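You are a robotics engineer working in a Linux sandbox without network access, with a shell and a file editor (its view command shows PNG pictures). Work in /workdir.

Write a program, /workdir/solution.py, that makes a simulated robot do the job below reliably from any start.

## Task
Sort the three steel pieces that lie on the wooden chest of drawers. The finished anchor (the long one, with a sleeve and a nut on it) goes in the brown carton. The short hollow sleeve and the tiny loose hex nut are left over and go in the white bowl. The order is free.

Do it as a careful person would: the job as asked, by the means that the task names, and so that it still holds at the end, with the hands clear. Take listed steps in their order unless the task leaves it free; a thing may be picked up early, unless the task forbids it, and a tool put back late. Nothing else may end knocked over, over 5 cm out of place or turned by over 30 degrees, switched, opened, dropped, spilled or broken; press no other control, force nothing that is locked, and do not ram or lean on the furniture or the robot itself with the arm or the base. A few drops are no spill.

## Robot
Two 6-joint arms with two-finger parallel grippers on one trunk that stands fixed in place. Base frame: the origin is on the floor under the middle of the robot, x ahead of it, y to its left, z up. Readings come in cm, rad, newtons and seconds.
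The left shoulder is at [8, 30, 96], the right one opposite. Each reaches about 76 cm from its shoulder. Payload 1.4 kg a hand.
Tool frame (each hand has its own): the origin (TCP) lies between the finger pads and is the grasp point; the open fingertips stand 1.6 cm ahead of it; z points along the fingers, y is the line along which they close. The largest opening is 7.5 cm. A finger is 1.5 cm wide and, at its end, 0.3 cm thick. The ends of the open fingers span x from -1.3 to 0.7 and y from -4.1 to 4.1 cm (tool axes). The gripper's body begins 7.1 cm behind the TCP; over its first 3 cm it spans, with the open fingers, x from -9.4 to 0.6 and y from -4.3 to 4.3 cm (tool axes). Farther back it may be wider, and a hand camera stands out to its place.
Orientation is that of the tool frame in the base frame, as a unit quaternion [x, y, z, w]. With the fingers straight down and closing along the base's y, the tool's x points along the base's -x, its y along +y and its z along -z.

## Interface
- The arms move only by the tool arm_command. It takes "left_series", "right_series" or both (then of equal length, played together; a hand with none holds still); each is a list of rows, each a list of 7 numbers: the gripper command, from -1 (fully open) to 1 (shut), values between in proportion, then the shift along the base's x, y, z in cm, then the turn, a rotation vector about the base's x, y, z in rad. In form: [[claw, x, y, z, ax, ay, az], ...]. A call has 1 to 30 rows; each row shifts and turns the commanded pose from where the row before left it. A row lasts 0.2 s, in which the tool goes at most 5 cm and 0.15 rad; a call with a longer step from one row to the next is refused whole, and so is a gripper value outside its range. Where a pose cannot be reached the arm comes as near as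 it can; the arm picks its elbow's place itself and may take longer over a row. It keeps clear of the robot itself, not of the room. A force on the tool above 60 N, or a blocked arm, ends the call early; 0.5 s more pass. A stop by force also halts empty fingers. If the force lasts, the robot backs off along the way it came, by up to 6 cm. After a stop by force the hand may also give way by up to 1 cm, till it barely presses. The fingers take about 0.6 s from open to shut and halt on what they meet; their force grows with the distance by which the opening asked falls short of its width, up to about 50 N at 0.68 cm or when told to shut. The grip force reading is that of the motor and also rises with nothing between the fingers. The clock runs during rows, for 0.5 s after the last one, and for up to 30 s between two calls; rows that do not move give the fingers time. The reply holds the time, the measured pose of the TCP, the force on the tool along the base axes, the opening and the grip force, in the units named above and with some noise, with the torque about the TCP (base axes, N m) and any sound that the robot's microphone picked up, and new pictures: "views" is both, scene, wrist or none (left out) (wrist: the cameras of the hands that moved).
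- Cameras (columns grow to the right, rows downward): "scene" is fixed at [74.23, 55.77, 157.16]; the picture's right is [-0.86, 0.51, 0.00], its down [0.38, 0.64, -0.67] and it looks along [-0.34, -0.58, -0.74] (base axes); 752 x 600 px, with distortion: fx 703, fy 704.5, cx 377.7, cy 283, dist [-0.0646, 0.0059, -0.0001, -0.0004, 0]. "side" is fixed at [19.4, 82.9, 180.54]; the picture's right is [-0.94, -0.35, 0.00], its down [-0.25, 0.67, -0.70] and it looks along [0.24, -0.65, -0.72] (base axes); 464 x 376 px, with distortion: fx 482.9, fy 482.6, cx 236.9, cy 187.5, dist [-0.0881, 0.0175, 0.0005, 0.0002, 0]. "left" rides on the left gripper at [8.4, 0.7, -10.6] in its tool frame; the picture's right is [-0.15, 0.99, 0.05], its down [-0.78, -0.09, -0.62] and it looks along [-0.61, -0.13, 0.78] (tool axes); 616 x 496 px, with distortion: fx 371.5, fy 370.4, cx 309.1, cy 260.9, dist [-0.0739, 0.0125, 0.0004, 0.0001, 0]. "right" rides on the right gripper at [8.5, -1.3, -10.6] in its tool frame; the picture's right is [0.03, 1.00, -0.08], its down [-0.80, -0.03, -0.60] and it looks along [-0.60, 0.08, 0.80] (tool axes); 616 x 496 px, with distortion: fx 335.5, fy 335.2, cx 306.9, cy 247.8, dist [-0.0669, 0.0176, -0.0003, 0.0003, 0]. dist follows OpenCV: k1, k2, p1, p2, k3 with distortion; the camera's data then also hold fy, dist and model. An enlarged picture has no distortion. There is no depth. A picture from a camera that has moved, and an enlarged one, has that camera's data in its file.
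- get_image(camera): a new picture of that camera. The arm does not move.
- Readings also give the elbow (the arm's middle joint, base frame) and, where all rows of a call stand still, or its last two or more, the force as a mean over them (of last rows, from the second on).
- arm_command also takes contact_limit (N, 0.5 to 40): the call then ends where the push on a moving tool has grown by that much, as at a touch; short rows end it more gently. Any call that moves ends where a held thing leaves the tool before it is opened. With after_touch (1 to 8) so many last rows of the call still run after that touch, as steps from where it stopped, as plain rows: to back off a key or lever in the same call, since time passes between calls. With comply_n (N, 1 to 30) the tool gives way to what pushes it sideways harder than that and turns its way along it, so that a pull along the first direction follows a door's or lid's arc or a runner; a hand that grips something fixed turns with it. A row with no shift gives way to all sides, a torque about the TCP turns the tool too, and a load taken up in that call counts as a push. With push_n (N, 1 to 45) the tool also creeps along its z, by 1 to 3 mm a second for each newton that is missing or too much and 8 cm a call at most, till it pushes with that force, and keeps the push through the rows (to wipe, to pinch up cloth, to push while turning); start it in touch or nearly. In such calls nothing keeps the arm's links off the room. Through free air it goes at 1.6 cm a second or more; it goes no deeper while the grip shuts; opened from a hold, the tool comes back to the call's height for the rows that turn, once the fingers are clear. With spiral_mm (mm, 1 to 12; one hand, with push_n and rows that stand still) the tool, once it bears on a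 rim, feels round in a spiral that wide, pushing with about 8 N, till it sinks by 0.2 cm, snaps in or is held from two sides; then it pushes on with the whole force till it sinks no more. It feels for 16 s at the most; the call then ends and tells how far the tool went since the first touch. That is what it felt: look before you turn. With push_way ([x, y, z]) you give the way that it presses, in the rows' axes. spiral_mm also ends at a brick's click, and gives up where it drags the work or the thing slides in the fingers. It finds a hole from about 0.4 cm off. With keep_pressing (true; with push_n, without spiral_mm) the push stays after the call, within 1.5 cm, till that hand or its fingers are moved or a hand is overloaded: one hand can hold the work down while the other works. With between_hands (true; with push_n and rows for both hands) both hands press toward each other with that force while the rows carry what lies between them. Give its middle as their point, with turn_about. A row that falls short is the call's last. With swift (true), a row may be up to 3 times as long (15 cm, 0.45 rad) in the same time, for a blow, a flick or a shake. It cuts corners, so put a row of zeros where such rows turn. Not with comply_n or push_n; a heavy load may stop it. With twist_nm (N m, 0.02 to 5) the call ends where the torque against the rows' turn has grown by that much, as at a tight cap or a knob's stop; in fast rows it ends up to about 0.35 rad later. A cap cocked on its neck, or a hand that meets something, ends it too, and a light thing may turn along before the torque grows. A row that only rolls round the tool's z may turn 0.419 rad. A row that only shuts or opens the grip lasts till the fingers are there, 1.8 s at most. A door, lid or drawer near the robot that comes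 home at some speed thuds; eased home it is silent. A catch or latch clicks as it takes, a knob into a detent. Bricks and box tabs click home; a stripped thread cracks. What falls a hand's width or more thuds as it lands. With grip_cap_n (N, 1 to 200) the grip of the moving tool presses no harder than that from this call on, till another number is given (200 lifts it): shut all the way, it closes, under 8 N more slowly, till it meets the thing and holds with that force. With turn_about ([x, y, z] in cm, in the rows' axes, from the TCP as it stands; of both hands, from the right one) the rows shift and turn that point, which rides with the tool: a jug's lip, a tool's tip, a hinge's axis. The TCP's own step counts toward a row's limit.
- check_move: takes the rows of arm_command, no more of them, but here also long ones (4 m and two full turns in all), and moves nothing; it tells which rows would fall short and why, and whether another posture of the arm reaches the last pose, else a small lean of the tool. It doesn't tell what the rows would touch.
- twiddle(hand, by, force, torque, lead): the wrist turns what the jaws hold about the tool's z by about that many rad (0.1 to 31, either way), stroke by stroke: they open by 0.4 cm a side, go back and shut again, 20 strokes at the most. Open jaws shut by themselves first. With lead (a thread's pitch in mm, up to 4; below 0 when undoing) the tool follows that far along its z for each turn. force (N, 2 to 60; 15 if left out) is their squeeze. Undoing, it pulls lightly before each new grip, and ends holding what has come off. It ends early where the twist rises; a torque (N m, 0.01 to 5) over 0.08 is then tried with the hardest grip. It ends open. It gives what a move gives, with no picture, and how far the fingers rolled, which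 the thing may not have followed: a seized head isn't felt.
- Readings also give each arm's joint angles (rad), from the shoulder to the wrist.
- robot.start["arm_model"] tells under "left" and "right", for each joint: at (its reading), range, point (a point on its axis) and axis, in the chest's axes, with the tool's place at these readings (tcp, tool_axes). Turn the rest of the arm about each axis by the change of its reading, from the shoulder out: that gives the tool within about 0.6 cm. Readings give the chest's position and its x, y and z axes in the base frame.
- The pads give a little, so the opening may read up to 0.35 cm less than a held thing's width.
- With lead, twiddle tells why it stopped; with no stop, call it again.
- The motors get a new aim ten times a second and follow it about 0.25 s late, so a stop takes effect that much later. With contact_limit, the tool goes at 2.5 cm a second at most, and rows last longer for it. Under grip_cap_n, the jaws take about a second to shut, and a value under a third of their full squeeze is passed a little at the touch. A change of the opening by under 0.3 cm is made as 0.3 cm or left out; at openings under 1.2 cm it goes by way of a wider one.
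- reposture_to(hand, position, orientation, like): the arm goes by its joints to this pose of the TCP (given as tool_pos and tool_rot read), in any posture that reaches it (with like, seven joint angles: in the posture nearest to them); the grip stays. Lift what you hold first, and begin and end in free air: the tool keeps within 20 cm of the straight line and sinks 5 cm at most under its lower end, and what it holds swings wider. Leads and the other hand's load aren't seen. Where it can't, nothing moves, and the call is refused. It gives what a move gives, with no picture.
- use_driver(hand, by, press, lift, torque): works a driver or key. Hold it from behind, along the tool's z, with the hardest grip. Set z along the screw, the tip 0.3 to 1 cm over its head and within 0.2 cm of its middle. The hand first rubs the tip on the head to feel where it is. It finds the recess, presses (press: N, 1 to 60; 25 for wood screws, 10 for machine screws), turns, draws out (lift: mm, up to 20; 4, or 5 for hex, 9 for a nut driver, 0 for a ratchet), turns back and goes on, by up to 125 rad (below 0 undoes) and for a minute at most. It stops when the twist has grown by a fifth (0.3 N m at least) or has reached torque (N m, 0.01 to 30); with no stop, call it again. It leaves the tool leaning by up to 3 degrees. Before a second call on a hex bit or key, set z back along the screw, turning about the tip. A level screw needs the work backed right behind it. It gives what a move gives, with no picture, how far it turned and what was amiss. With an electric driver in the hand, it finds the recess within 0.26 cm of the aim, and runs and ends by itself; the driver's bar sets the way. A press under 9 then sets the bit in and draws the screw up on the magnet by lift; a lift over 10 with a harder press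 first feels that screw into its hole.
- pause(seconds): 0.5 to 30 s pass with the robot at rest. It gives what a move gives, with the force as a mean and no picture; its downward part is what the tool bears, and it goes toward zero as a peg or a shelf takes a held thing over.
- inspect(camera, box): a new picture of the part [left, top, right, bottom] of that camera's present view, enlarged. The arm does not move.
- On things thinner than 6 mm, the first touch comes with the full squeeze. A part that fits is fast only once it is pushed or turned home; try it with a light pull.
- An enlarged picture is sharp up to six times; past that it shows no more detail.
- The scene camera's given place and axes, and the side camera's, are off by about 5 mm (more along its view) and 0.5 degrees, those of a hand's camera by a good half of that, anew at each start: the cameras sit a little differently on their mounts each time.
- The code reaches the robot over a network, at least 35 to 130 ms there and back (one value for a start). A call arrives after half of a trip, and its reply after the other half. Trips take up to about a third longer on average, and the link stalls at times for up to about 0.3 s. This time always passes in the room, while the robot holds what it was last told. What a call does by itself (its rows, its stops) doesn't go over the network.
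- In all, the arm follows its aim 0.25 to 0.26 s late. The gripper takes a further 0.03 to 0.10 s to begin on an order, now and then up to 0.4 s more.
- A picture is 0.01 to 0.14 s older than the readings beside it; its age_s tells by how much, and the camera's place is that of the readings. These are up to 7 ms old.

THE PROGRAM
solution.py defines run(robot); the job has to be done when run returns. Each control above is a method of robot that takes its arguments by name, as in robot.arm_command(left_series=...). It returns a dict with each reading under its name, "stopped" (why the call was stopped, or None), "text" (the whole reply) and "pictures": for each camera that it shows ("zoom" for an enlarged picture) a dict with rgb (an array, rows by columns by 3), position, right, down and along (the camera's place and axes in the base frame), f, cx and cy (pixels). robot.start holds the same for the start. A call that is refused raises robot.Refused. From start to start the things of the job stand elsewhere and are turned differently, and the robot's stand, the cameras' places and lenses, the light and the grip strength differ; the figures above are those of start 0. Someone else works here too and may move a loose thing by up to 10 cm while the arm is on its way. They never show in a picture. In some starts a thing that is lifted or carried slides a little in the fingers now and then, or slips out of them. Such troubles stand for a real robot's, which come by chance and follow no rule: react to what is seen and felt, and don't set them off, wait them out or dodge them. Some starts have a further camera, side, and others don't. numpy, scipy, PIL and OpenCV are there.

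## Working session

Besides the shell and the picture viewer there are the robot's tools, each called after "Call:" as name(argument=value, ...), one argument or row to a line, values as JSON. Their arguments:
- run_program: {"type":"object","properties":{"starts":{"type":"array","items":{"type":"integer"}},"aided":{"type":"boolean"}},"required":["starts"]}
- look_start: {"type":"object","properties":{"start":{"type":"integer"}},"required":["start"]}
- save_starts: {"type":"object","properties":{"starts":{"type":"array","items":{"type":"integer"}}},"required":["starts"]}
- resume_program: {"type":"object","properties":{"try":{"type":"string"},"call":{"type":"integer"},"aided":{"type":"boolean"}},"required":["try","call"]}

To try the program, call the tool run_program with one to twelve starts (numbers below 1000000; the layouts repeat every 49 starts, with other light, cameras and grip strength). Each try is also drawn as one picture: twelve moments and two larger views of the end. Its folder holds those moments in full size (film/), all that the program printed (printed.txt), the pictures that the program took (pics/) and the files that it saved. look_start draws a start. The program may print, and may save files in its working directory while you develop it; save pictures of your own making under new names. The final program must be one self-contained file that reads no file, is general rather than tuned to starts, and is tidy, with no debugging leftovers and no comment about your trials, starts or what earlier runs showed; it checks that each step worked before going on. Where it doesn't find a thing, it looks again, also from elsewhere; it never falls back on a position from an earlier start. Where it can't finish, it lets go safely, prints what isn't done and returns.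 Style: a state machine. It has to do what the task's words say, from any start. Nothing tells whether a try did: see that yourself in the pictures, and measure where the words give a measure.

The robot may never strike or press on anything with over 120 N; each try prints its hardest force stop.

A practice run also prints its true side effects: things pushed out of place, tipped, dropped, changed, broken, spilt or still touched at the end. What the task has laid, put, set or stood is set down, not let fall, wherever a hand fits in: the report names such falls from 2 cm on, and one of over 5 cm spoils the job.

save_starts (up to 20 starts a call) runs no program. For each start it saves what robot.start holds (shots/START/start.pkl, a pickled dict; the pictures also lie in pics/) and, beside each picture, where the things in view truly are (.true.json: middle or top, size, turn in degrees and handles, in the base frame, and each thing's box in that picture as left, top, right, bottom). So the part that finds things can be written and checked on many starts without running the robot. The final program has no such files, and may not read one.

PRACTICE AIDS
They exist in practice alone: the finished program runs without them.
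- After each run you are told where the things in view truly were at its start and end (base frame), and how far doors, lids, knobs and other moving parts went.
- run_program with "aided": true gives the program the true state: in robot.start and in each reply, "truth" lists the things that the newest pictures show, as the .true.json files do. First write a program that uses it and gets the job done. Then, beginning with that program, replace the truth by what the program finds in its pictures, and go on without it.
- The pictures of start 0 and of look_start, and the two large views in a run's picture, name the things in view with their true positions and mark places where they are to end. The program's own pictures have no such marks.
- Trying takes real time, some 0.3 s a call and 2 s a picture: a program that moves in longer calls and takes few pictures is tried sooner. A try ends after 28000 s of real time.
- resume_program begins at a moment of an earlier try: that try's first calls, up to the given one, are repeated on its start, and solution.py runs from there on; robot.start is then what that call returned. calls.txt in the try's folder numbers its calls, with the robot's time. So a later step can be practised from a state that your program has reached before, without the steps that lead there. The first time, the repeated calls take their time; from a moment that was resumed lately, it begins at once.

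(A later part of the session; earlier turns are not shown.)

```bash
cd /workdir/dev; cat src/10_view.py src/20_things.py; cat rec.py
```

```text
# ---------------------------------------------------------------------------------------------
# Pictures, and where they were taken from
# ---------------------------------------------------------------------------------------------

class View:
    """A picture with its camera model and colour classes. `cast` is the warmth of grey things."""

    def __init__(self, picture, cast=None):
        self.pos = np.array(picture["position"], float)
        axes = np.array([picture[name] for name in ("right", "down", "along")])
        self.rot = Rotation.from_matrix(axes.T).as_matrix()
        self.focal = np.array([picture["f"], picture.get("fy", picture["f"])], np.float32)
        self.centre = np.array([picture["cx"], picture["cy"]], np.float32)
        self.dist = np.array(picture.get("dist", np.zeros(5)), np.float32)
        self.log = np.log(blur(picture["rgb"], 0.7) + 2)
        self.light = self.log.mean(-1)
        red, green, blue = cv2.split(blur(self.log, 0.8))
        warmth, tint = red - blue, green - (red + blue) / 2
        # Colours count from that of the wood, which is the commonest warm one.
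        self.cast = np.percentile(warmth, 15) if cast is None else cast
        counts, tones = np.histogram(warmth, 16, (self.cast + 0.22, self.cast + 0.7))
        tone = tones[1 + np.argmax(counts[1:] * (counts[1:] > counts[:-1]))] + 0.015
        typical = abs(warmth - tone) <= abs(warmth - tone).min() + 0.04
        self.warmth, tint = warmth - np.float32(tone), tint - np.median(tint[typical])
        self.light -= np.median(self.light[typical])
        self.yellow = (self.warmth > 0.25) & (tint > 0.15)
        self.brown = (self.warmth > -0.2) & (tint < 0.12)
        self.grey = (self.warmth < -0.2) & (tint < 0.12)
        self.wood = cv2.erode((self.brown & (self.warmth < 0.25)).astype(np.uint8), disc(2))

    def moved(self, pos, rot):
        other = copy.copy(self)
        other.pos, other.rot = pos, rot
        return other

    def bulge(self, flat):
        square = np.minimum(flat[..., :1] ** 2 + flat[..., 1:] ** 2, 2.5)
        return 1 + square * (self.dist[0] + square * self.dist[1])

    def project(self, points):
        own = (points - self.pos.astype(points.dtype)) @ self.rot.astype(points.dtype)
        flat = own[..., :2] / np.maximum(own[..., 2:], 0.01)
        return self.centre + self.focal * flat * self.bulge(flat)

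    def meet(self, pixels, z):
        """Where the rays through the pixels meet the level plane at height z."""
        flat = seen = (np.asarray(pixels) - self.centre) / self.focal
        for _ in range(5):
            flat = seen / self.bulge(flat)
        ray = at_height(flat, 1.0) @ self.rot.T
        return self.pos + ray * (z - self.pos[2]) / np.minimum(ray[..., 2:], -1e-3)

    @cached_property
    def edges(self):
        """Edge strength (0 to 1) times the cosine and sine of twice the gradient's direction."""
        across, down = (cv2.Sobel(self.log, -1, *order, scale=0.125) for order in ((1, 0), (0, 1)))
        xx, yy, xy = (across ** 2).mean(-1), (down ** 2).mean(-1), (across * down).mean(-1)
        return blur(np.dstack([xx - yy, 2 * xy]) / (xx + yy + 0.045 ** 2)[..., None], 1.0)

    @cached_property
    def pale(self):
        return self.grey & (self.light > -0.35)

    @cached_property
    def card(self):
        """Cardboard has the hue of the wood, but sharp edges and a shaded inside."""
        inner = cv2.erode(self.brown.astype(np.uint8), disc(4))
        creased = np.clip(5 * blur(length(self.edges) * inner, 9) - 0.3, 0, 1)
        shaded = np.clip(-2 * self.light - 0.2, 0, 1)
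        return self.brown * (creased + shaded) / 2

    @cached_property
    def yellow_extent(self):
        mask = cv2.erode(self.yellow.astype(np.uint8), disc(2))
        patches, _ = cv2.findContours(mask, cv2.RETR_EXTERNAL, cv2.CHAIN_APPROX_SIMPLE)
        return extent(max(patches, key=cv2.contourArea)[:, 0]) + 1 if patches else -np.inf

    @cached_property
    def outlines(self):
        """Outlines of the patches that are greyer than the wood or card all round them."""
        chill = blur(self.warmth * self.wood, 10) / (blur(self.wood, 10) + 1e-3) - self.warmth
        _, labels, boxes, _ = cv2.connectedComponentsWithStats((chill > 0.17).astype(np.uint8))
        outlines = []
        for label in np.flatnonzero((boxes[:, 4] > 20) & (boxes[:, 4] < 8000)):
            patch = labels == label
            if chill[patch].max() > 0.3 and patch[1:-1, 1:-1].sum() == boxes[label, 4]:
                outlines.append(cv2.convexHull(cv2.findNonZero(patch.astype(np.uint8)))[:, 0])
        return outlines


class FixedCamera:
    """A camera in the room, whose enlarged pictures are used."""

    def __init__(self, robot, name):
        self.robot, self.name = robot, name
        self.whole = View(robot.start["pictures"][name])
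        self.pos, self.turn = self.whole.pos, np.eye(3)

    def picture(self, area):
        """An enlarged picture of the area (ranges of x and y) of the top."""
        corners = [(x, y, USUAL_HEIGHT) for x in area[0] for y in area[1]]
        last = np.array(self.whole.light.shape[::-1]) - 1
        pixels = self.whole.project(np.array(corners))
        box = np.r_[pixels.min(0).clip(0, last - 60), pixels.max(0).clip(60, last)]
        reply = self.robot.inspect(camera=self.name, box=box.astype(int).tolist())
        view = View(reply["pictures"]["zoom"], self.whole.cast)
        return view.moved(self.pos, self.turn @ view.rot)

    def calibrate(self, view, chart):
        """Corrects the camera's pose by the chart, and returns the view corrected likewise."""
        fitted = chart.register(view) or view
        self.pos, self.turn = fitted.pos, fitted.rot @ view.rot.T @ self.turn
        return fitted


class Chart:
    """The wood grain on the top of the chest, seen from above."""

    CORNER, SIZE = np.array([28.0, -62.0]), np.array([66.0, 112.0])
    HALF_PATCH = np.array([1.8, 3.0])

    def __init__(self, views, height, cell=0.125):
        self.height, self.cell = height, cell
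        shape = (self.SIZE / cell).astype(int)
        xy = self.CORNER + cell * np.moveaxis(np.indices(shape), 0, -1)
        self.points = np.ascontiguousarray(at_height(xy, height), np.float32)
        self.grain, self.known = np.zeros(shape, np.float32), np.zeros(shape, bool)
        self.inward, self.front = np.array([1.0, 0.0]), self.CORNER[0]
        for view in views:
            self.add(view)

    def depth(self, points):
        """How far the points lie behind the front edge."""
        return points[..., :2] @ self.inward - self.front

    def covers(self, points, span=3.0):
        """Whether the points lie over the top, with charted wood within the span."""
        near = cv2.blur(self.known[::4, ::4].astype(np.float32), (int(span / self.cell / 2),) * 2)
        cells = (np.reshape(points, (1, -1, 3))[..., 1::-1] - self.CORNER[::-1]) / (4 * self.cell)
        return (self.depth(points) > -0.5) & (sample(near, cells)[0] > 0.1)

    def flatten(self, view):
        """The grain that a view shows, on the chart's grid, and the mask of where it does."""
        pixels = view.project(self.points)
        sharp_range = np.sqrt(0.5 * view.focal[0] * max(view.pos[2] - self.height, 0))
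        known = (sample(view.wood, pixels) > 0.99) & (self.depth(self.points) > 0)
        known &= length(self.points - view.pos.astype(np.float32)) < sharp_range
        light = sample(view.light, pixels) * known
        fine, coarse = (blur(light, size / self.cell) / (blur(known, size / self.cell) + 1e-6)
                        for size in (0.12, 0.55))
        return np.clip(fine - coarse, -0.04, 0.04) * known, known

    def add(self, view):
        grain, known = self.flatten(view)
        self.grain = np.where(self.known, self.grain, grain)
        self.known |= known

    def find_front(self, views):
        """The front edge runs along the grain; before it, views and chart no longer agree."""
        agreement = np.zeros_like(self.grain)
        for grain, known in map(self.flatten, views):
            gain = grain * self.grain - 0.15 * (grain ** 2 + self.grain ** 2)
            agreement += np.sign(blur(gain, 2)) * (known & self.known)
        dx, dy = (slope[agreement > 0] for slope in np.gradient(self.grain))
        angle = np.angle(np.exp(2j * np.arctan2(dy, dx)).sum()) / 2
        self.inward, self.front = np.array([np.cos(angle), np.sin(angle)]), 0.0
        strips = (self.depth(self.points) / self.cell).clip(0).astype(int)
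        votes = np.bincount(strips.ravel(), agreement.ravel()) - 60
        self.front = votes.cumsum().argmin() * self.cell
        self.known &= self.depth(self.points) > 0
        self.grain *= self.known

    def matches(self, view, reach):
        """Patches of the view found again within `reach`: from, to, and a weight matrix each."""
        grain, known = self.flatten(view)
        half = np.round(self.HALF_PATCH / self.cell).astype(int)
        size, step, pad = 2 * half + 1, np.round(0.8 * half).astype(int), int(reach / self.cell)
        cover = cv2.blur(known.astype(np.float32), tuple(size[::-1]))
        cover = cover[half[0]:-half[0]:step[0], half[1]:-half[1]:step[1]]
        chart, found = np.pad(self.grain, pad), []
        for i, j in np.argwhere(cover > 0.65) * step:
            score = cv2.matchTemplate(chart[i:i + size[0] + 2 * pad, j:j + size[1] + 2 * pad],
                                      grain[i:i + size[0], j:j + size[1]], cv2.TM_CCORR_NORMED)
            a, b = np.unravel_index(score.argmax(), score.shape)
            if score[a, b] < 0.45 or not (0 < a < 2 * pad and 0 < b < 2 * pad):
                continue
            peak = score[a - 1:a + 2, b - 1:b + 2].astype(float)
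            skew = (peak[0, 2] + peak[2, 0] - peak[0, 0] - peak[2, 2]) / 4
            bend = np.array([[peak[:, 1] @ [-1, 2, -1], skew], [skew, peak[1] @ [-1, 2, -1]]])
            if np.linalg.det(bend) < 1e-9:
                continue
            slope = [(peak[2, 1] - peak[0, 1]) / 2, (peak[1, 2] - peak[1, 0]) / 2]
            shift = np.array([a, b]) - pad + np.linalg.solve(bend, slope).clip(-2, 2)
            here = self.points[i + half[0], j + half[1], :2]
            weight = 4 * np.linalg.cholesky(bend / (1.05 - peak[1, 1])).T / self.cell
            found.append((here, here + self.cell * shift, weight))
        return found

    def align(self, view, reach):
        """The view with its camera moved to fit the chart, and how many patches then agree."""
        found = self.matches(view, reach)
        if len(found) < 10:
            return view, 0
        here, there, weight = map(np.array, zip(*found))
        squeeze = np.array([1, 0.5])  # a match is less sharp along the grain
        _, good = cv2.findHomography(here * squeeze, there * squeeze, cv2.RANSAC, 0.2 + reach / 30)
        if good is None or good.sum() < 10:
            return view, 0
        here, there, weight = (column[good.ravel() > 0] for column in (here, there, weight))
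        rays = at_height(here, self.height) - view.pos

        def misfit(change):
            pos, ray = view.pos + change[3:], Rotation.from_rotvec(change[:3]).apply(rays)
            hit = pos[:2] + ray[:, :2] * (self.height - pos[2]) / np.minimum(ray[:, 2:], -1e-3)
            miss = weight @ (hit - there)[..., None]
            return np.r_[miss.ravel(), change[:3] / (0.02 * reach), change[3:] / (0.6 * reach)]

        fit = least_squares(misfit, np.zeros(6), loss="soft_l1", x_scale=[0.03] * 3 + [1] * 3)
        rot = Rotation.from_rotvec(fit.x[:3]).as_matrix() @ view.rot
        agreeing = length(fit.fun[:-6].reshape(-1, 2)) < 2.5
        return view.moved(view.pos + fit.x[3:], rot), agreeing.sum()

    def register(self, view):
        """The view with its true camera pose, or None if the grain doesn't settle it."""
        trials = [(view, (1.2, 0.6)), (view, (4.0, 1.2))]
        trials += [(view.moved(view.pos, spin(axis, angle) @ view.rot), (4.0, 1.2))
                   for axis in (1, 0, 2) for angle in (-0.06, 0.06)]
        best, most = None, 0
        for fitted, reaches in trials:
            if most > 30 and fitted is not view:
                break
            for reach in reaches + (0.6,):
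                fitted, count = self.align(fitted, reach)
            surplus = count - 25 - 300 * length(turn_between(view.rot, fitted.rot))
            if surplus > most:
                best, most = fitted, surplus
        return best


def find_height(tiles, views):
    """Height of the top: that at which a hand's view fits the scene camera's. None if none does."""
    eye = tiles[0].pos[2]
    charts = [Chart(tiles, height, 0.2) for height in np.arange(76.0, 97.0, 2.5)]
    for view in views:
        chart, fitted, count = max(((chart, *chart.align(view, 4.0)) for chart in charts),
                                   key=lambda trial: trial[2])
        fitted, count = chart.align(fitted, 1.2)
        if count >= 50:
            return eye + (chart.height - eye) * (view.pos[2] - eye) / (fitted.pos[2] - eye)
    return None


# ---------------------------------------------------------------------------------------------
# The containers and obstacles
# ---------------------------------------------------------------------------------------------

class Solid:
    """A thing on the top that is found by fitting its edges and colour in several views.

    Its state is x, y, yaw, scale and a stretch of its length and of its height. The model consists
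    of `lines` (point, direction, and the side from which it shows) and of `skin` points. The hand
    tries to keep MARGIN away from it.
    """

    YAWS = (0.0,) * 3
    STRETCH = 0.0
    MARGIN = 1.0

    def __init__(self, name, colour, size):
        self.name, self.colour, self.nominal = name, colour, np.array(size)
        self.state, self.floor = None, None
        self.lines, self.skin = (np.array(part, np.float32) for part in self.model())

    @property
    def pos(self):
        return at_height(self.state[:2], self.floor)

    @property
    def size(self):
        """Half the length, half the width, and the height."""
        return self.sizes(self.state)

    def sizes(self, states):
        stretch = np.stack([states[..., 4], 0 * states[..., 4], states[..., 5]], -1)
        return self.nominal * self.floor / USUAL_HEIGHT * states[..., 3:4] * (1 + stretch)

    def local(self, points):
        return (points - self.pos) @ spin(2, self.state[2])

    def scores(self, states, views):
        """How well each state fits, summed over the views."""
        shape = (spin(2, states[:, 2]) * self.sizes(states)[:, None]).astype(np.float32)
        pos = at_height(states[:, :2], self.floor).astype(np.float32)
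        points = carried(self.lines[:, 0], pos, shape)
        ahead = carried(self.lines[:, 0] + 0.05 * self.lines[:, 1], pos, shape)
        facing = carried(self.lines[:, 2], 0 * pos, shape)
        total = np.zeros(len(states))
        for view in views:
            pixels = view.project(points)
            u, v = np.moveaxis(view.project(ahead) - pixels, -1, 0)
            cos, sin = np.moveaxis(sample(view.edges, pixels), -1, 0)
            along = (cos * (v * v - u * u) - sin * 2 * u * v) / (u * u + v * v + 1e-9)
            shown = np.einsum("...i,...i", facing, view.pos.astype(np.float32) - points) > 0
            edges = (along * shown).sum(1) / shown.sum(1).clip(1)
            total += (edges + 0.1) * self.likeness(view, pos, shape)
        return total

    def likeness(self, view, pos, shape):
        """How well the colour agrees, from 0 to 1."""
        skin = view.project(carried(self.skin, pos, shape))
        return np.sqrt(sample(getattr(view, self.colour), skin).mean(1))

    def may_stand(self, spots, chart):
        return chart.depth(spots) > 2

    def likely_spots(self, views, spots):
        core = spots[:, None] + (self.skin[::3] * self.nominal * [0.5, 0.5, 1]).astype(np.float32)
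        votes = sum(sample(getattr(v, self.colour), v.project(core)).mean(1) for v in views)
        return spots[np.argsort(-votes)[:4000 // len(self.YAWS)], :2]

    def fit(self, views, seeds, spread):
        limit = np.array([np.inf, np.inf, np.inf, 0.12, self.STRETCH, self.STRETCH])
        middle = np.array([0, 0, 0, 1, 0, 0])
        state, cost = minimise(lambda states: -self.scores(states, views), np.array(seeds),
                               np.array(spread), (middle - limit, middle + limit), 8, 300)
        return state, -cost

    def find(self, views, spots):
        """Looks for the thing round the given spots on the top."""
        self.floor = float(spots[0, 2])
        seeds = [[*spot, yaw, (0.94, 1.0, 1.06)[(i + j) % 3], 0, 0]
                 for i, spot in enumerate(self.likely_spots(views, spots))
                 for j, yaw in enumerate(self.YAWS)]
        state, score = self.fit(views, seeds, [0.8, 0.8, 0.1, 0.06, 0.06, 0.06])
        state, score = self.fit(views, [state], [0.3, 0.3, 0.04, 0.03, 0.04, 0.04])
        if score > 0.7:
            self.state = state

    def follow(self, views, spots):
        """Takes up a new place nearby if the thing fits clearly better there."""
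        near = spots[length(spots - self.pos) < 14]
        seeds = [[*spot, self.state[2] + yaw, *self.state[3:]]
                 for spot in self.likely_spots(views, near) for yaw in set(self.YAWS)]
        state, score = self.fit(views, seeds + [self.state], [0.6, 0.6, 0.08, 0, 0, 0])
        if score > max(0.5, 1.25 * self.scores(self.state[None], views)[0] + 0.1):
            self.state = state


class Box(Solid):
    """An open box."""

    YAWS = np.arange(15) * np.pi / 15
    WALL = 0.5

    def model(self):
        lines, skin = [], []
        for out in at_height(circle(4), 0):
            along = np.cross(UP, out)
            inner = 1 - self.WALL / abs(out @ self.nominal)
            for part in np.linspace(-0.75, 0.75, 5):
                foot = out + part * along
                lines += [(foot, along, out), (foot + UP, along, UP),
                          (inner * out + part * along + UP, along, UP)]
                skin += [0.85 * foot + z * UP for z in (0.3, 0.9)]
            lines += [(out + end * along + z * UP, UP, out)
                      for end in (-0.92, 0.92) for z in (0.3, 0.7)]
        return lines, skin

    def inside(self, points):
        """How far the points lie within the walls, seen from above."""
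        return -box_distance(self.local(points)[..., :2], self.size[:2] - self.WALL)

    def holds(self, piece):
        return self.inside(piece.centre) > 0

    def bottom(self, points):
        """Height of the inner surface below the points."""
        return np.full(points.shape[:-1], self.floor + 0.3)

    def distance(self, points):
        section = np.stack([self.inside(points) + self.WALL / 2, points[..., 2] - self.floor], -1)
        return box_distance(section, [self.WALL / 2, self.size[2]])


class Bin(Box):
    """A box of no fixed proportions, which the hand keeps out of altogether."""

    STRETCH = 0.15
    MARGIN = 2.0
    CORNERS = np.array([(x, y, z) for x in (-1, 1) for y in (-1, 1) for z in (0, 1)], np.float32)

    def likeness(self, view, pos, shape):
        """The outline also has to take in all that is yellow."""
        outside = view.yellow_extent - extent(view.project(carried(self.CORNERS, pos, shape)))
        outside *= length(pos - view.pos)[:, None] / view.focal[0]
        return super().likeness(view, pos, shape) * np.exp(-0.6 * outside.clip(0, 3).mean(1))

    def distance(self, points):
        return box_distance(self.local(points), self.size + UP)


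class Bowl(Solid):
    """Part of a sphere's shell, with a flat bottom."""

    MARGIN = 1.2
    CENTRE = 1.09  # height of the sphere's centre over that of the rim

    def model(self):
        rim = at_height(circle(40), 0)
        return ([(out + UP, np.cross(UP, out), UP) for out in rim],
                [0.94 * np.sin(angle) * out + self.CENTRE * (1 - np.cos(angle)) * UP
                 for angle in (0.6, 0.9, 1.2, 1.45) for out in rim[::4]])

    def inside(self, points):
        return self.size[0] - length(points[..., :2] - self.state[:2])

    def holds(self, piece):
        return self.inside(piece.centre) > 0.6 * self.size[0]

    def bottom(self, points):
        out = (1 - self.inside(points) / self.size[0]).clip(0.42, 1)
        return self.floor + self.CENTRE * self.size[2] * (1 - np.sqrt(1 - out ** 2))

    def distance(self, points):
        radius, centre = self.size[0], self.floor + self.CENTRE * self.size[2]
        out, down = radius - self.inside(points), centre - points[..., 2]
        angle = np.arctan2(out, down).clip(0.85, 1.46)
        return np.hypot(out - radius * np.sin(angle), down - radius * np.cos(angle)) - 0.2


class Lamp(Solid):
    """The desk lamp, found by its round foot at the back right. Its shade hangs out forward."""

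    MARGIN = 3.0
    SHADE = (((-20.7, 7.5, 35.0), 7.8), ((-16.0, 5.8, 40.0), 6.0))  # spheres, in the chest's axes

    def model(self):
        rim = at_height(circle(32), 0)
        return ([(out, np.cross(UP, out), out) for out in rim]
                + [(out + UP, np.cross(UP, out), -out) for out in rim],
                [r * out + UP for r in (0.5, 0.9) for out in rim[::2]])

    def may_stand(self, spots, chart):
        depth = chart.depth(spots) * USUAL_HEIGHT / chart.height
        return (spots[:, 1] < -18) & (depth > 31) & (depth < 41)

    def inside(self, points):
        return self.size[0] - length(points[..., :2] - self.state[:2])

    def distance(self, points):
        own, scale = self.local(points), self.floor / USUAL_HEIGHT
        foot = np.maximum(-self.inside(points), own[..., 2] - self.size[2])
        shade = [scale * (length(own / scale - centre) - radius) for centre, radius in self.SHADE]
        return np.min([foot] + shade, 0)




# ---- development recorder ----
import pickle as _pk, time as _tm, traceback as _tb
_LOG=[]; _TXT=[]; _ST=[0,0]; _SL=set(); _RNG=np.random.default_rng()
def _say(*a): _TXT.append(' '.join(str(x) for x in a))
class _Rec:
    def __init__(s,robot,drop=()):
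        s._r=robot; s.start=dict(robot.start); s.Refused=robot.Refused; s.n=0
        s.start['pictures']={k:v for k,v in robot.start['pictures'].items() if k not in drop}; _LOG.append(('start',{},s.start))
    def __getattr__(s,name):
        def f(**kw):
            if name=='arm_command' and SLIP and _ST[0]=='CARRY' and _ST[1] not in _SL:
                k,rows=list(kw.items())[0]; _SL.add(_ST[1]); n=int(_RNG.integers(1,len(rows)+1))
                rows=[list(x) for x in rows[:n+1]]+[[0.4,0,0,0,0,0,0]]*2+[[1,0,0,0,0,0,0]]*3
                for x in rows[n-1:-5]: x[0]=0.4
                kw={k:rows}; r=dict(s._r.arm_command(**kw)); r['stopped']='injected slip'; _LOG.append((name,kw,r)); return r
            r=getattr(s._r,name)(**kw); _LOG.append((name,kw,r)); return r
        return f
def _wrap(cls,name,after,before=lambda *a,**k:None):
    old=getattr(cls,name)
    def new(s,*a,**k):
        b=before(s,*a,**k); r=old(s,*a,**k); after(s,r,b,*a,**k); return r
    setattr(cls,name,new)
def _hooks():
    np.set_printoptions(suppress=True,linewidth=220,precision=2)
    for st in State:
        if hasattr(Job,st.name.lower()): _wrap(Job,st.name.lower(),lambda *a:None,lambda s,st=st:_ST.__setitem__(slice(2),(st.name,s.name)) or _say(f'== {st.name} {s.name} call {len(_LOG)} t={_LOG[-1][2].get("time_s")}'))
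    _wrap(Arm,'calibrate',lambda s,r,b,v,q:_say(f' [{len(_LOG)-1}] cal',s.hand,'tip',s.chain.tip(q),'d',s.chain.tip(q)-b[0],'rot',np.degrees(turn_between(b[1],s.chain.forward(q)[1]))),lambda s,v,q:(s.chain.tip(q),s.chain.forward(q)[1]))
    _wrap(Arm,'calibrate_eye',lambda s,r,b,v:_say(' eye',s.hand,s.eye-b),lambda s,v:s.eye.copy())
    cnt=[]
    _wrap(Chart,'align',lambda s,r,b,*a:cnt.append(int(r[1])))
    _wrap(Chart,'register',lambda s,r,b,*a:_say(f' [{len(_LOG)-1}] reg',cnt[2::3],'FAILED'*(r is None)) if r is None or len(cnt)>6 or max(cnt[2::3])<70 else None,lambda *a:cnt.clear())
    _wrap(Room,'find_solids',lambda s,r,b,v:_say(' h',round(s.chart.height,2),'front',s.chart.front,s.chart.inward,*[f'\n  {t.name} {t.state} {t.scores(t.state[None],v)}' for t in s.solids]))
    _wrap(Solid,'follow',lambda s,r,b,*a:(b!=s.state).any() and _say(' MOVED',s.name,b[:3],s.state[:3],s.scores(np.array([b,s.state]),a[0])),lambda s,*a:s.state.copy())
    _wrap(Room,'sight_pieces',lambda s,r,b,*a:_say(' seen',*[f"{n}{'^'*p.form.upright} {p.state} {p.support:.2f}" for n,p in r.items()]))
    _wrap(Plan,'improve',lambda s,r,b,*a:_say(' plan',type(s).__name__,s.arm.hand,s.choice,round(s.cost,2),*(['fall',round(s.fall(s.ends()[1]),2)] if isinstance(s,SetDown) else [])))
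    _wrap(Arm,'feel',lambda s,r,b,o,g,*a,**k:_say(' feel',r,'calls',b,len(_LOG)-1,'tip',s.tip,'goal',s.chain.tip(g),'lag',(1000*(s.aim-s.joints)).round(),'w',s.reading('grip_width')),lambda *a,**k:len(_LOG))
    _wrap(Arm,'set_opening',lambda s,r,b,w:_say(' opening',round(w,2),s.reading('grip_width'),s.reading('finger_force')))
    _wrap(Grasp,'miss',lambda s,r,b,q:_say(' miss',round(r,2),s.arm.chain.tip(q)-s.arm.chain.tip(s.posture(0))))
_run=run
def run(robot):
    _hooks(); t=_tm.process_time()
    try: _run(_Rec(robot,DROP))
    except Exception: _say(_tb.format_exc()); print(_tb.format_exc()[-600:])
    finally:
        open('trace.txt','w').write('\n'.join(_TXT)+'\n')
        if SAVE: _pk.dump(_LOG,open('log.pkl','wb'))
        print('cpu',round(_tm.process_time()-t))
```

```bash
cd /workdir; ls; ls runs 2>/dev/null | tail; cat dev/sub.py; d=$(ls -d */*012*79* */*012*/*79* 2>/dev/null); echo $d
```

```text
dev
pics
runs
shots
solution.py
start0
012_start77
012_start78
012_start79
012_start80
012_start81
012_start82
012_start83
012_start84
012_start85
012_start98
def sub(f,a,b):
    f=f if '/' in f else '/workdir/dev/src/'+f
    s=open(f).read()
    if '…' in a:
        p,q=a.split('…'); assert s.count(p)==1,(s.count(p),p); i=s.index(p); j=s.index(q,i+len(p)) if q else len(s)
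        s=s[:i]+b+s[j:]
    else:
        assert s.count(a)==1,(s.count(a),a); s=s.replace(a,b)
    open(f,'w').write(s)
runs/012_start79
```

```bash
cd /workdir; cut -c1-200 runs/012_start79/trace.txt | head -120
```

```text
== STOW None call 1 t=0.0
== SURVEY None call 3 t=5.0
 eye right [-0.09  0.16  0.22]
 eye left [-0.08  0.04 -0.04]
 [16] cal right tip [ 23.7  -16.85 108.94] d [-1.6  -4.02  0.35] rot [ 1.04 -0.4   1.08]
 [16] cal right tip [ 30.55 -28.3  110.98] d [ 0.26 -0.47  0.13] rot [-0.35 -0.17  0.03]
 [16] cal left tip [ 24.84  10.23 107.9 ] d [-0.85 -2.26 -0.9 ] rot [-0.34  0.55  0.48]
 [16] cal left tip [ 31.    21.53 109.62] d [0.22 0.21 0.11] rot [-0.66  0.04 -0.11]
 h 89.78 front 41.0 [ 1.   -0.05] 
  bowl [ 64.77 -18.57   0.13   1.05   0.     0.  ] [4.14] 
  bin [60.49 21.29  0.28  1.04 -0.02 -0.02] [2.07] 
  carton [65.57  0.14  1.38  1.06  0.    0.  ] [1.13] 
  lamp [ 79.21 -56.33  -0.05   1.04   0.     0.  ] [1.75]
== CHOOSE None call 17 t=None
 [17] cal left tip [ 30.58  21.66 110.3 ] d [-0.42  0.12  0.69] rot [0.39 0.44 0.43]
 [18] cal right tip [ 30.35 -28.08 111.18] d [-0.2   0.22  0.2 ] rot [-0.34  0.01 -0.36]
 seen anchor [49.42  5.12  3.16  1.08] 1.53 sleeve [ 49.05 -38.17   3.07   1.1 ] 2.95 nut^ [ 46.84 -26.38   0.16   1.1 ] 3.19
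 plan Grasp right [ 0.2   0.41  0.   -0.    4.    0.6  -0.   -2.17] 0.0
 plan SetDown right [ 0.24  1.21 -0.01  0.29  0.69  0.13 -0.16 -0.12  0.09] 0.16 fall 0.0
== APPROACH nut call 21 t=None
 [22] cal left tip [ 30.58  21.65 110.31] d [-0.   -0.01  0.01] rot [0.01 0.01 0.01]
 [23] cal right tip [ 44.64 -27.44  95.47] d [ 0.84 -0.5  -1.28] rot [ 0.46 -0.2   0.42]
 seen anchor [49.52  5.02  3.15  1.07] 0.83 sleeve [ 49.04 -38.16   3.07   1.11] 2.15 nut^ [ 46.83 -26.39   1.33   1.1 ] 3.31
 plan Grasp right [ 0.2   0.41  0.   -0.    4.    0.6  -0.   -2.17] 0.0
== DESCEND nut call 26 t=None
 [28] cal right tip [ 46.61 -26.58  91.34] d [ 0.17 -0.17 -0.27] rot [ 0.14 -0.24 -0.23]
 seen sleeve [ 49.05 -38.18   3.07   1.12] 0.70 nut^ [ 46.88 -26.33   0.58   1.09] 0.74
 feel False calls 29 36 tip [ 46.57 -26.41  90.45] goal [ 46.55 -26.4   88.98] lag [  0.  34.  36. -53.  -3.  -4.] w 3.92
 [37] cal right tip [ 46.46 -26.4   90.42] d [-0.11  0.01 -0.04] rot [-0.07  0.05  0.09]
 seen nut^ [ 46.91 -26.35  -0.01   1.09] 0.75
 miss 1.27 [-0.11  0.02  0.63]
 [39] cal right tip [ 46.51 -26.36  91.77] d [0.07 0.22 0.05] rot [-0.04 -0.12  0.01]
 seen sleeve [ 49.02 -38.17   3.08   1.12] 0.73 nut^ [ 46.88 -26.33   0.09   1.09] 0.76
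 feel False calls 40 49 tip [ 46.65 -26.39  90.47] goal [ 46.54 -26.4   88.98] lag [ -2.  36.  29. -35.  -4.  -9.] w 3.92
 [50] cal right tip [ 46.57 -26.43  90.42] d [-0.07 -0.04 -0.04] rot [0.04 0.05 0.25]
 seen nut^ [ 46.91 -26.34  -0.08   1.09] 0.78
 miss 1.28 [ 0.   -0.02  0.64]
== GRIP nut call 51 t=None
 opening 0 0.0 42.2
== RECOVER nut call 53 t=62.9
 opening 2.6 2.59 0.0
== WITHDRAW nut call 55 t=65.9
 opening 7.5 7.49 0.1
== CHOOSE nut call 57 t=70.2
 [57] cal left tip [ 30.58  21.66 110.3 ] d [-0.    0.01 -0.02] rot [-0.01 -0.04 -0.01]
 [58] cal right tip [ 30.32 -28.23 111.24] d [-0.87  0.43  1.6 ] rot [-0.41  0.4  -0.74]
 seen anchor [49.42  5.12  3.16  1.08] 1.56 sleeve [ 49.06 -38.17   3.06   1.1 ] 3.05 nut^ [ 45.53 -26.9    0.16   1.09] 3.17
 plan Grasp right [-0.08  0.54  0.   -0.    4.    0.6  -0.   -3.09] 0.0
 plan SetDown right [ 0.76 -1.13  0.    0.2   0.69 -0.15 -0.24 -0.04  0.08] 0.35 fall 0.28
== APPROACH sleeve call 61 t=None
 [62] cal left tip [ 30.58  21.65 110.31] d [ 0.01 -0.01  0.01] rot [0.   0.03 0.01]
 [63] cal right tip [ 47.01 -38.66  95.39] d [ 0.76 -0.93 -1.41] rot [ 0.19 -0.35  0.64]
 seen anchor [49.52  5.02  3.15  1.07] 0.83 nut^ [ 45.53 -27.07   1.29   1.06] 2.75 sleeve [ 49.03 -38.12   3.07   1.11] 2.91
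 plan Grasp right [-0.08  0.54  0.   -0.    4.    0.6  -0.   -3.09] 0.0
== DESCEND sleeve call 66 t=None
 [68] cal right tip [ 48.91 -38.42  91.69] d [ 0.15 -0.28 -0.16] rot [ 0.1 -0.2 -0.4]
 seen sleeve [ 48.98 -38.09   3.07   1.1 ] 0.84
 feel False calls 69 76 tip [ 48.8  -38.16  90.37] goal [ 48.73 -38.07  88.98] lag [  2.  34.  29. -38.  -5.   2.] w 3.88
 [77] cal right tip [ 48.76 -38.01  90.34] d [-0.04  0.15 -0.03] rot [0.   0.03 0.15]
 seen sleeve [ 49.   -38.08   3.08   1.09] 0.87
 miss 1.11 [0.01 0.04 0.55]
 [80] cal right tip [ 48.83 -37.94  91.96] d [0.05 0.1  0.11] rot [-0.1  -0.04  0.09]
 seen sleeve [ 48.98 -38.09   3.08   1.1 ] 0.83
 feel False calls 81 90 tip [ 48.88 -38.03  90.44] goal [ 48.74 -38.07  88.98] lag [  1.  41.  26. -25.   7.   4.] w 3.88
 [91] cal right tip [ 48.84 -38.09  90.35] d [-0.04 -0.06 -0.09] rot [ 0.16 -0.04  0.05]
 seen sleeve [ 49.   -38.07   3.08   1.09] 0.84
 miss 1.14 [ 0.09 -0.05  0.57]
== GRIP sleeve call 92 t=None
 opening 0 1.12 20.0
 plan SetDown right [ 0.27 -1.12 -0.3   0.22  0.7  -0.1  -0.21 -0.1   0.09] 0.23 fall 0.25
== CARRY sleeve call 95 t=112.2
 [96] cal left tip [ 30.58  21.65 110.31] d [ 0. -0.  0.] rot [ 0.01 -0.    0.02]
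 [97] reg [43, 42, 0, 0, 43, 42, 41, 43] 
 [97] cal right tip [ 63.45 -20.08 101.74] d [0.4  0.73 0.19] rot [-0.55  0.96  0.3 ]
 plan SetDown right [ 0.27 -1.12 -0.3   0.22  0.7  -0.1  -0.21 -0.1   0.09] 0.23 fall 0.25
== SET_DOWN sleeve call 100 t=None
 feel False calls 102 115 tip [ 65.13 -19.65  92.16] goal [ 64.95 -19.71  91.37] lag [  5.  38. -34.  23.   5.   6.] w 1.12
 opening 2.6 2.62 0.1
== WITHDRAW sleeve call 118 t=145.2
 opening 7.5 7.49 0.1
== CHOOSE sleeve call 120 t=150.3
 [120] cal left tip [ 30.58  21.62 110.32] d [-0.01 -0.02  0.01] rot [0.03 0.   0.03]
 [121] cal right tip [ 30.27 -28.29 111.59] d [-1.16  0.34  1.31] rot [-0.16 -0.62 -0.52]
 seen anchor [49.43  5.12  3.15  1.08] 1.52 nut^ [ 45.54 -26.91   2.9    1.09] 3.12
 plan Grasp left [ 0.03  0.75  0.04 -0.16  3.94  0.61 -0.03 -4.17] 0.5
 plan SetDown left [ 0.21  1.09  3.01 -0.28  0.85 -0.05 -0.33  0.19  0.29] 10.63 fall 3.3
 plan Grasp right [ 0.11  0.75  0.03 -0.11  3.89  0.62 -0.06 -3.61] 0.54
 plan SetDown right [ 1.27 -0.75  3.73  0.82  0.99 -0.89 -0.54 -0.14  0.17] 13.54 fall 4.36
== APPROACH anchor call 124 t=None
 [125] cal left tip [47.03  3.84 95.1 ] d [ 0.87 -1.11 -1.5 ] rot [ 0.34 -0.42 -0.33]
 [126] cal right tip [ 30.31 -28.24 111.67] d [0.04 0.05 0.08] rot [-0.06  0.16 -0.06]
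 seen nut^ [ 45.66 -26.76   0.28   1.07] 0.83 anchor [49.37  5.01  0.02  1.09] 1.44
 plan Grasp left [ 0.03  0.75  0.04 -0.16  3.94  0.61 -0.03 -4.17] 0.46
== DESCEND anchor call 129 t=None
 [131] cal left tip [48.59  4.94 91.61] d [-0.05 -0.17 -0.09] rot [-0.01 -0.03 -0.24]
 seen anchor [49.48  5.02  0.02  1.12] 0.59
 feel False calls 132 138 tip [48.8   4.98 90.13] goal [48.8   5.   89.05] lag [  2.  25.  20. -29.  -0.  -2.] w 3.88
 [139] cal left tip [48.85  5.12 90.13] d [0.05 0.14 0.01] rot [0.03 0.04 0.04]
 seen anchor [49.7   5.04  0.04  1.13] 0.53
 miss 0.56 [-0.16  0.11  0.28]
== GRIP anchor call 140 t=None
 opening 0 1.15 17.2
 plan SetDown left [-0.07 -0.35  3.22  0.25  1.06  0.18 -0.34 -0.15  0.3 ] 12.67 fall 4.09
== CARRY anchor call 143 t=178.7
 [144] reg [0, 0, 0, 0, 0, 0, 0, 0] FAILED
 [145] cal right tip [ 30.31 -28.26 111.62] d [-0.01 -0.02 -0.06] rot [ 0.02 -0.09  0.02]
 plan SetDown left [ 0.03  0.16  3.07  0.25  1.06  0.23 -0.05  0.27  0.29] 12.33 fall 3.92
 [149] reg [0, 0, 0, 0, 0, 0, 0, 0] FAILED
 [150] cal right tip [ 30.29 -28.26 111.57] d [-0.02 -0.   -0.05] rot [-0.   -0.09 -0.01]
 plan SetDown left [ 0.03  0.16  3.07  0.25  1.06  0.23 -0.05  0.27  0.29] 12.33 fall 3.92
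== SET_DOWN anchor call 153 t=None
 feel True calls 156 162 tip [65.12  0.35 93.79] goal [65.16  0.34 94.24] lag [  4. -14.  28. -19.   3.  -4.] w 1.15
 feel True calls 163 163 tip [65.16  0.28 92.82] goal [65.16  0.34 93.24] lag [  4. -26.  35. -24.  -2.  -0.] w 1.15
 opening 2.6 2.62 0.1
== WITHDRAW anchor call 166 t=209.5
 opening 7.5 7.49 0.1
== CHOOSE anchor call 168 t=216.3
 [168] cal left tip [ 30.98  21.49 110.7 ] d [-0.88  1.18  1.59] rot [-0.4   0.61  0.64]
 [169] cal right tip [ 30.34 -28.29 111.68] d [ 0.06 -0.03  0.11] rot [0.03 0.23 0.05]
 MOVED carton [65.57  0.14  1.38] [65.13 -0.85  1.42] [0.66 0.96]
```

```bash
cd /workdir; grep -n "anchor" runs/012_start98/trace.txt | head -3; awk '/== APPROACH anchor/{p=1} p' runs/012_start98/trace.txt | cut -c1-200 | head -90
```

```text
18: seen anchor [50.57 23.82  0.21  0.91] 1.56 sleeve [ 56.29 -11.35   0.1    0.94] 2.59 nut^ [50.48 -9.15  2.47  0.96] 2.71
24: seen anchor [50.46 23.85  0.22  0.91] 1.33 sleeve [ 56.35 -11.41   0.06   0.94] 1.83 nut^ [50.49 -9.17  2.44  0.96] 2.79
49: seen anchor [50.55 23.83  0.22  0.91] 1.63 sleeve [ 56.31 -11.37   0.09   0.93] 2.59
== APPROACH anchor call 125 t=None
 [126] cal left tip [48.23 21.11 92.39] d [-0.28  0.45  0.7 ] rot [0.27 0.09 0.23]
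 [127] cal right tip [ 33.22 -20.96 111.25] d [ 0.    0.   -0.02] rot [ 0.01 -0.01  0.  ]
 seen anchor [50.53 23.84  0.23  0.91] 1.51
 plan Grasp left [ 0.4   0.75  0.12 -0.6   3.35  0.83 -0.35 -0.9 ] 4.83
 [131] cal left tip [46.12 20.64 90.98] d [0.19 0.13 0.05] rot [ 0.19  0.05 -0.07]
 [132] cal right tip [ 33.24 -20.95 111.24] d [ 0.01  0.01 -0.01] rot [-0.01 -0.   -0.01]
 seen anchor [50.54 23.8   0.23  0.93] 1.54
 plan Grasp left [ 0.4   0.75  0.12 -0.6   3.35  0.83 -0.35 -0.9 ] 4.67
== DESCEND anchor call 135 t=None
 [137] reg [68, 68] 
 [137] cal left tip [48.65 23.02 86.91] d [-0.15 -0.25  0.26] rot [-0.21  0.04 -0.28]
 seen anchor [51.41 24.12  0.21  0.9 ] 0.58
 [140] cal left tip [49.6  23.59 86.63] d [-0.04 -0.12 -0.03] rot [ 0.18 -0.03  0.02]
 seen anchor [50.55 23.74  0.22  0.96] 0.84
 [143] reg [66, 67] 
 [143] cal left tip [48.68 23.42 86.5 ] d [ 0.07  0.17 -0.02] rot [-0.08  0.04  0.06]
 seen anchor [51.32 24.04  0.22  0.92] 0.60
 [146] reg [63, 64] 
 [146] cal left tip [49.71 23.3  86.68] d [ 0.05 -0.25  0.  ] rot [-0.   -0.21 -0.03]
 seen anchor [50.55 23.7   0.23  0.96] 0.86
== RECOVER anchor call 147 t=None
 opening 3.35 3.37 0.0
== WITHDRAW anchor call 149 t=188.9
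 opening 7.5 7.49 0.1
== CHOOSE anchor call 151 t=194.5
 [151] cal left tip [ 32.95  24.57 110.13] d [ 0.15 -0.14 -0.86] rot [-0.23 -0.03  0.07]
 [152] cal right tip [ 33.22 -20.96 111.26] d [-0.01 -0.01  0.03] rot [0.   0.02 0.01]
 seen anchor [50.6  23.84  0.22  0.91] 1.60
 plan Grasp left [ 0.28  0.51  0.12  0.01  4.05  0.68 -0.27  1.2 ] 6.17
 plan SetDown left [ 0.01 -0.13  1.56  0.64  0.61  0.18 -0.13  0.16  0.15] 3.87 fall 1.8
 plan Grasp right [ 0.89  0.75 -0.02 -0.6   4.93  1.14  0.22 -1.12] 8.96
 plan SetDown right [-3.21 -1.95  3.76  0.58  0.89 -1.58  0.56 -1.    0.3 ] 113.16 fall 4.18
== APPROACH anchor call 155 t=None
 [156] cal left tip [48.01 21.11 92.19] d [-0.27  0.48  0.63] rot [0.21 0.34 0.28]
 [157] cal right tip [ 33.23 -20.98 111.24] d [ 0.01 -0.02 -0.03] rot [ 0.02 -0.02  0.01]
 seen anchor [50.56 23.82  0.22  0.92] 1.59
 plan Grasp left [ 0.4   0.68  0.12  0.21  3.7   0.76 -0.48 -0.09] 5.81
 [161] cal left tip [48.64 20.68 90.82] d [0.04 0.12 0.01] rot [ 0.11  0.01 -0.01]
 [162] cal right tip [ 33.22 -20.96 111.26] d [-0.01  0.02  0.02] rot [-0.02  0.01 -0.02]
 seen anchor [50.51 23.81  0.23  0.93] 1.50
 plan Grasp left [ 0.16  0.65  0.12 -0.24  3.64  0.76 -0.45 -1.06] 5.42
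 [166] cal left tip [46.46 20.61 90.89] d [-0.04 -0.36  0.02] rot [ 0.06 -0.02 -0.33]
 [167] cal right tip [ 33.23 -20.95 111.23] d [ 0.01  0.01 -0.03] rot [-0.01 -0.02 -0.01]
 seen anchor [50.76 23.91  0.22  0.89] 1.23
 plan Grasp left [ 0.43  0.75  0.12 -0.6   3.36  0.69 -0.41 -5.82] 5.41
 [171] cal left tip [46.9  20.93 91.15] d [0.09 0.31 0.04] rot [ 0.04 -0.11  0.1 ]
 [172] cal right tip [ 33.23 -20.95 111.25] d [-0.    0.    0.02] rot [-0.01  0.02  0.  ]
 seen anchor [50.54 23.82  0.24  0.93] 1.53
 plan Grasp left [ 0.43  0.75  0.12 -0.6   3.36  0.69 -0.41 -5.82] 4.67
== DESCEND anchor call 175 t=None
 [177] cal left tip [48.68 23.07 86.88] d [-0.1  -0.31  0.17] rot [-0.12  0.07 -0.18]
 seen anchor [50.57 23.79  0.23  0.96] 0.85
 feel False calls 178 185 tip [48.75 23.34 84.42] goal [48.73 23.33 83.83] lag [ -2.  25.   7. -23. -11.  -7.] w 3.3
 [186] reg [40, 44, 0, 0, 0, 0, 43, 44] 
 [186] cal left tip [48.67 23.43 84.65] d [-0.08  0.09  0.23] rot [ 0.12  0.05 -0.01]
 seen anchor [52.21 24.42  0.26  0.94] 0.73
 miss 2.21 [-1.76 -0.48  0.02]
 [188] reg [66, 66] 
 [188] cal left tip [50.2  23.72 86.47] d [ 0.09 -0.11 -0.17] rot [-0.2  -0.12  0.1 ]
 seen anchor [50.54 23.79  0.23  0.97] 0.87
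 [191] reg [60, 64] 
 [191] cal left tip [48.62 23.52 86.44] d [-0.02  0.18 -0.03] rot [0.13 0.13 0.07]
 seen anchor [51.53 24.17  0.2   0.9 ] 0.52
 [193] cal left tip [49.55 23.53 86.84] d [ 0.04 -0.19  0.09] rot [-0.06 -0.26  0.01]
 seen anchor [50.53 23.77  0.23  0.96] 0.87
== RECOVER anchor call 194 t=None
 opening 3.36 3.3 0.0
== WITHDRAW anchor call 196 t=237.5
 opening 7.5 7.49 0.1
== CHOOSE anchor call 198 t=243.3
 [198] cal left tip [ 32.84  24.53 110.03] d [ 0.2  -0.22 -1.02] rot [-0.21  0.05 -0.04]
 [199] cal right tip [ 33.22 -20.96 111.25] d [-0.01 -0.02  0.  ] rot [ 0.02 -0.01  0.02]
 seen anchor [50.59 23.83  0.23  0.92] 1.62
 plan Grasp left [ 0.28  0.5   0.12 -0.01  3.95  0.62 -0.28  1.18] 6.13
 plan SetDown left [ 0.03  0.52  1.64  0.68  0.62  0.21 -0.12 -0.13  0.18] 4.15 fall 1.92
 plan Grasp right [ 0.88  0.75 -0.05 -0.6   4.95  1.08 -0.14 -2.35] 8.72
 plan SetDown right [-0.23 -2.75  4.    0.59  1.05  1.6  -0.49  0.07  0.19] 33.4 fall 4.91
== APPROACH anchor call 202 t=None
 [203] cal left tip [48.43 21.04 92.29] d [-0.24  0.47  0.73] rot [0.12 0.04 0.2 ]
 [204] cal right tip [ 33.22 -20.97 111.24] d [ 0.   -0.01 -0.02] rot [ 0.01 -0.01  0.01]
 seen anchor [50.54 23.85  0.22  0.91] 1.46
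 plan Grasp left [ 0.27  0.66  0.12 -0.07  3.6   0.86 -0.37 -0.29] 5.85
== DESCEND anchor call 207 t=None
 [209] cal left tip [50.06 23.39 86.58] d [-0.01 -0.38  0.21] rot [ 0.   -0.01 -0.32]
 seen anchor [51.06 23.95  0.19  0.91] 0.65
 feel False calls 210 220 tip [50.86 23.88 84.37] goal [50.69 23.86 83.84] lag [ 2. 20.  5. -4. -1.  4.] w 3.56
 [221] reg [58, 59] 
 [221] cal left tip [50.84 23.86 84.58] d [-0.02 -0.02  0.21] rot [ 0.04 -0.08  0.07]
 seen anchor [50.64 23.79  0.2   0.96] 0.77
```

```bash
cd /workdir; cat dev/tab.py; cat dev/track.py; python dev/track.py runs/012_start79 nut 2>&1 | head -20; grep -h " miss " runs/012_*/trace.txt | awk '{print $NF}' | tr -d ']' | sort -n | tr '\n' ' '
```

```text
import json,glob,pickle,numpy as np
def truth(i):
    T={}
    for f in glob.glob(f'/workdir/shots/{i}/pics/*.true.json'):
        for t in json.load(open(f))['things']: T[t['name']]=t
    return T
if __name__=='__main__':
  names=set()
  for i in range(37):
    T=truth(i); names|=set(T)
    s=pickle.load(open(f'shots/{i}/start.pkl','rb'))
    def f(n,sz=False):
        if n not in T: return '-'
        t=T[n]; return f"{t['centre'][0]:.0f},{t['centre'][1]:.0f} y{t.get('yaw',999):.0f}"+(f" t{t.get('tilt')}" if sz else '')
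    print(i,'z',T['cereal bowl']['foot_top_z'][0],'A',f('finished anchor'),'|C',f('packing carton'),'|S',f('anchor sleeve',1),'|N',f('hex nut',1),'|B',f('cereal bowl'),'|bin',f('parts bin'),'|L',f('desk lamp'),'|D',f('top chest drawer'), 'side' in s['pictures'], np.round(s['left_tool_pos']).astype(int),np.round(s['right_tool_pos']).astype(int))
  print(names)
  for n in names:
    a=np.array([truth(i)[n]['size'] for i in range(37) if n in truth(i)]); print(n,a.min(0),a.max(0),a.mean(0).round(2))
import pickle,sys,numpy as np
L=pickle.load(open(f'/workdir/runs/{sys.argv[1]}/log.pkl','rb')); last={}
for i,(n,kw,r) in enumerate(L):
    for t in r.get('truth') or []:
        if any(a in t['name'] for a in sys.argv[2:]):
            c=np.array(t['centre'])
            if t['name'] not in last or abs(c-last[t['name']]).max()>0.25: print(i,t['name'],c,t.get('tilt'),t.get('yaw')); last[t['name']]=c
Traceback (most recent call last):
  File "/workdir/dev/track.py", line 2, in <module>
    L=pickle.load(open(f'/workdir/runs/{sys.argv[1]}/log.pkl','rb')); last={}
                  ~~~~^^^^^^^^^^^^^^^^^^^^^^^^^^^^^^^^^^^^^^^^^^^^^
FileNotFoundError: [Errno 2] No such file or directory: '/workdir/runs/runs/012_start79/log.pkl'
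-0.21 -0.14 -0.11 -0.11 -0.06 -0.02 -0.01 -0.01      0.02 0.02 0.02 0.03 0.04 0.05 0.07 0.09 0.11 0.12 0.13 0.13 0.15 0.15 0.16 0.18 0.18 0.22 0.23 0.26 0.28 0.29 0.33 0.37 0.55 0.57 0.63 0.63 0.63 0.64 0.64 0.65 0.65 0.65 0.66 0.66 0.68 0.69 
```

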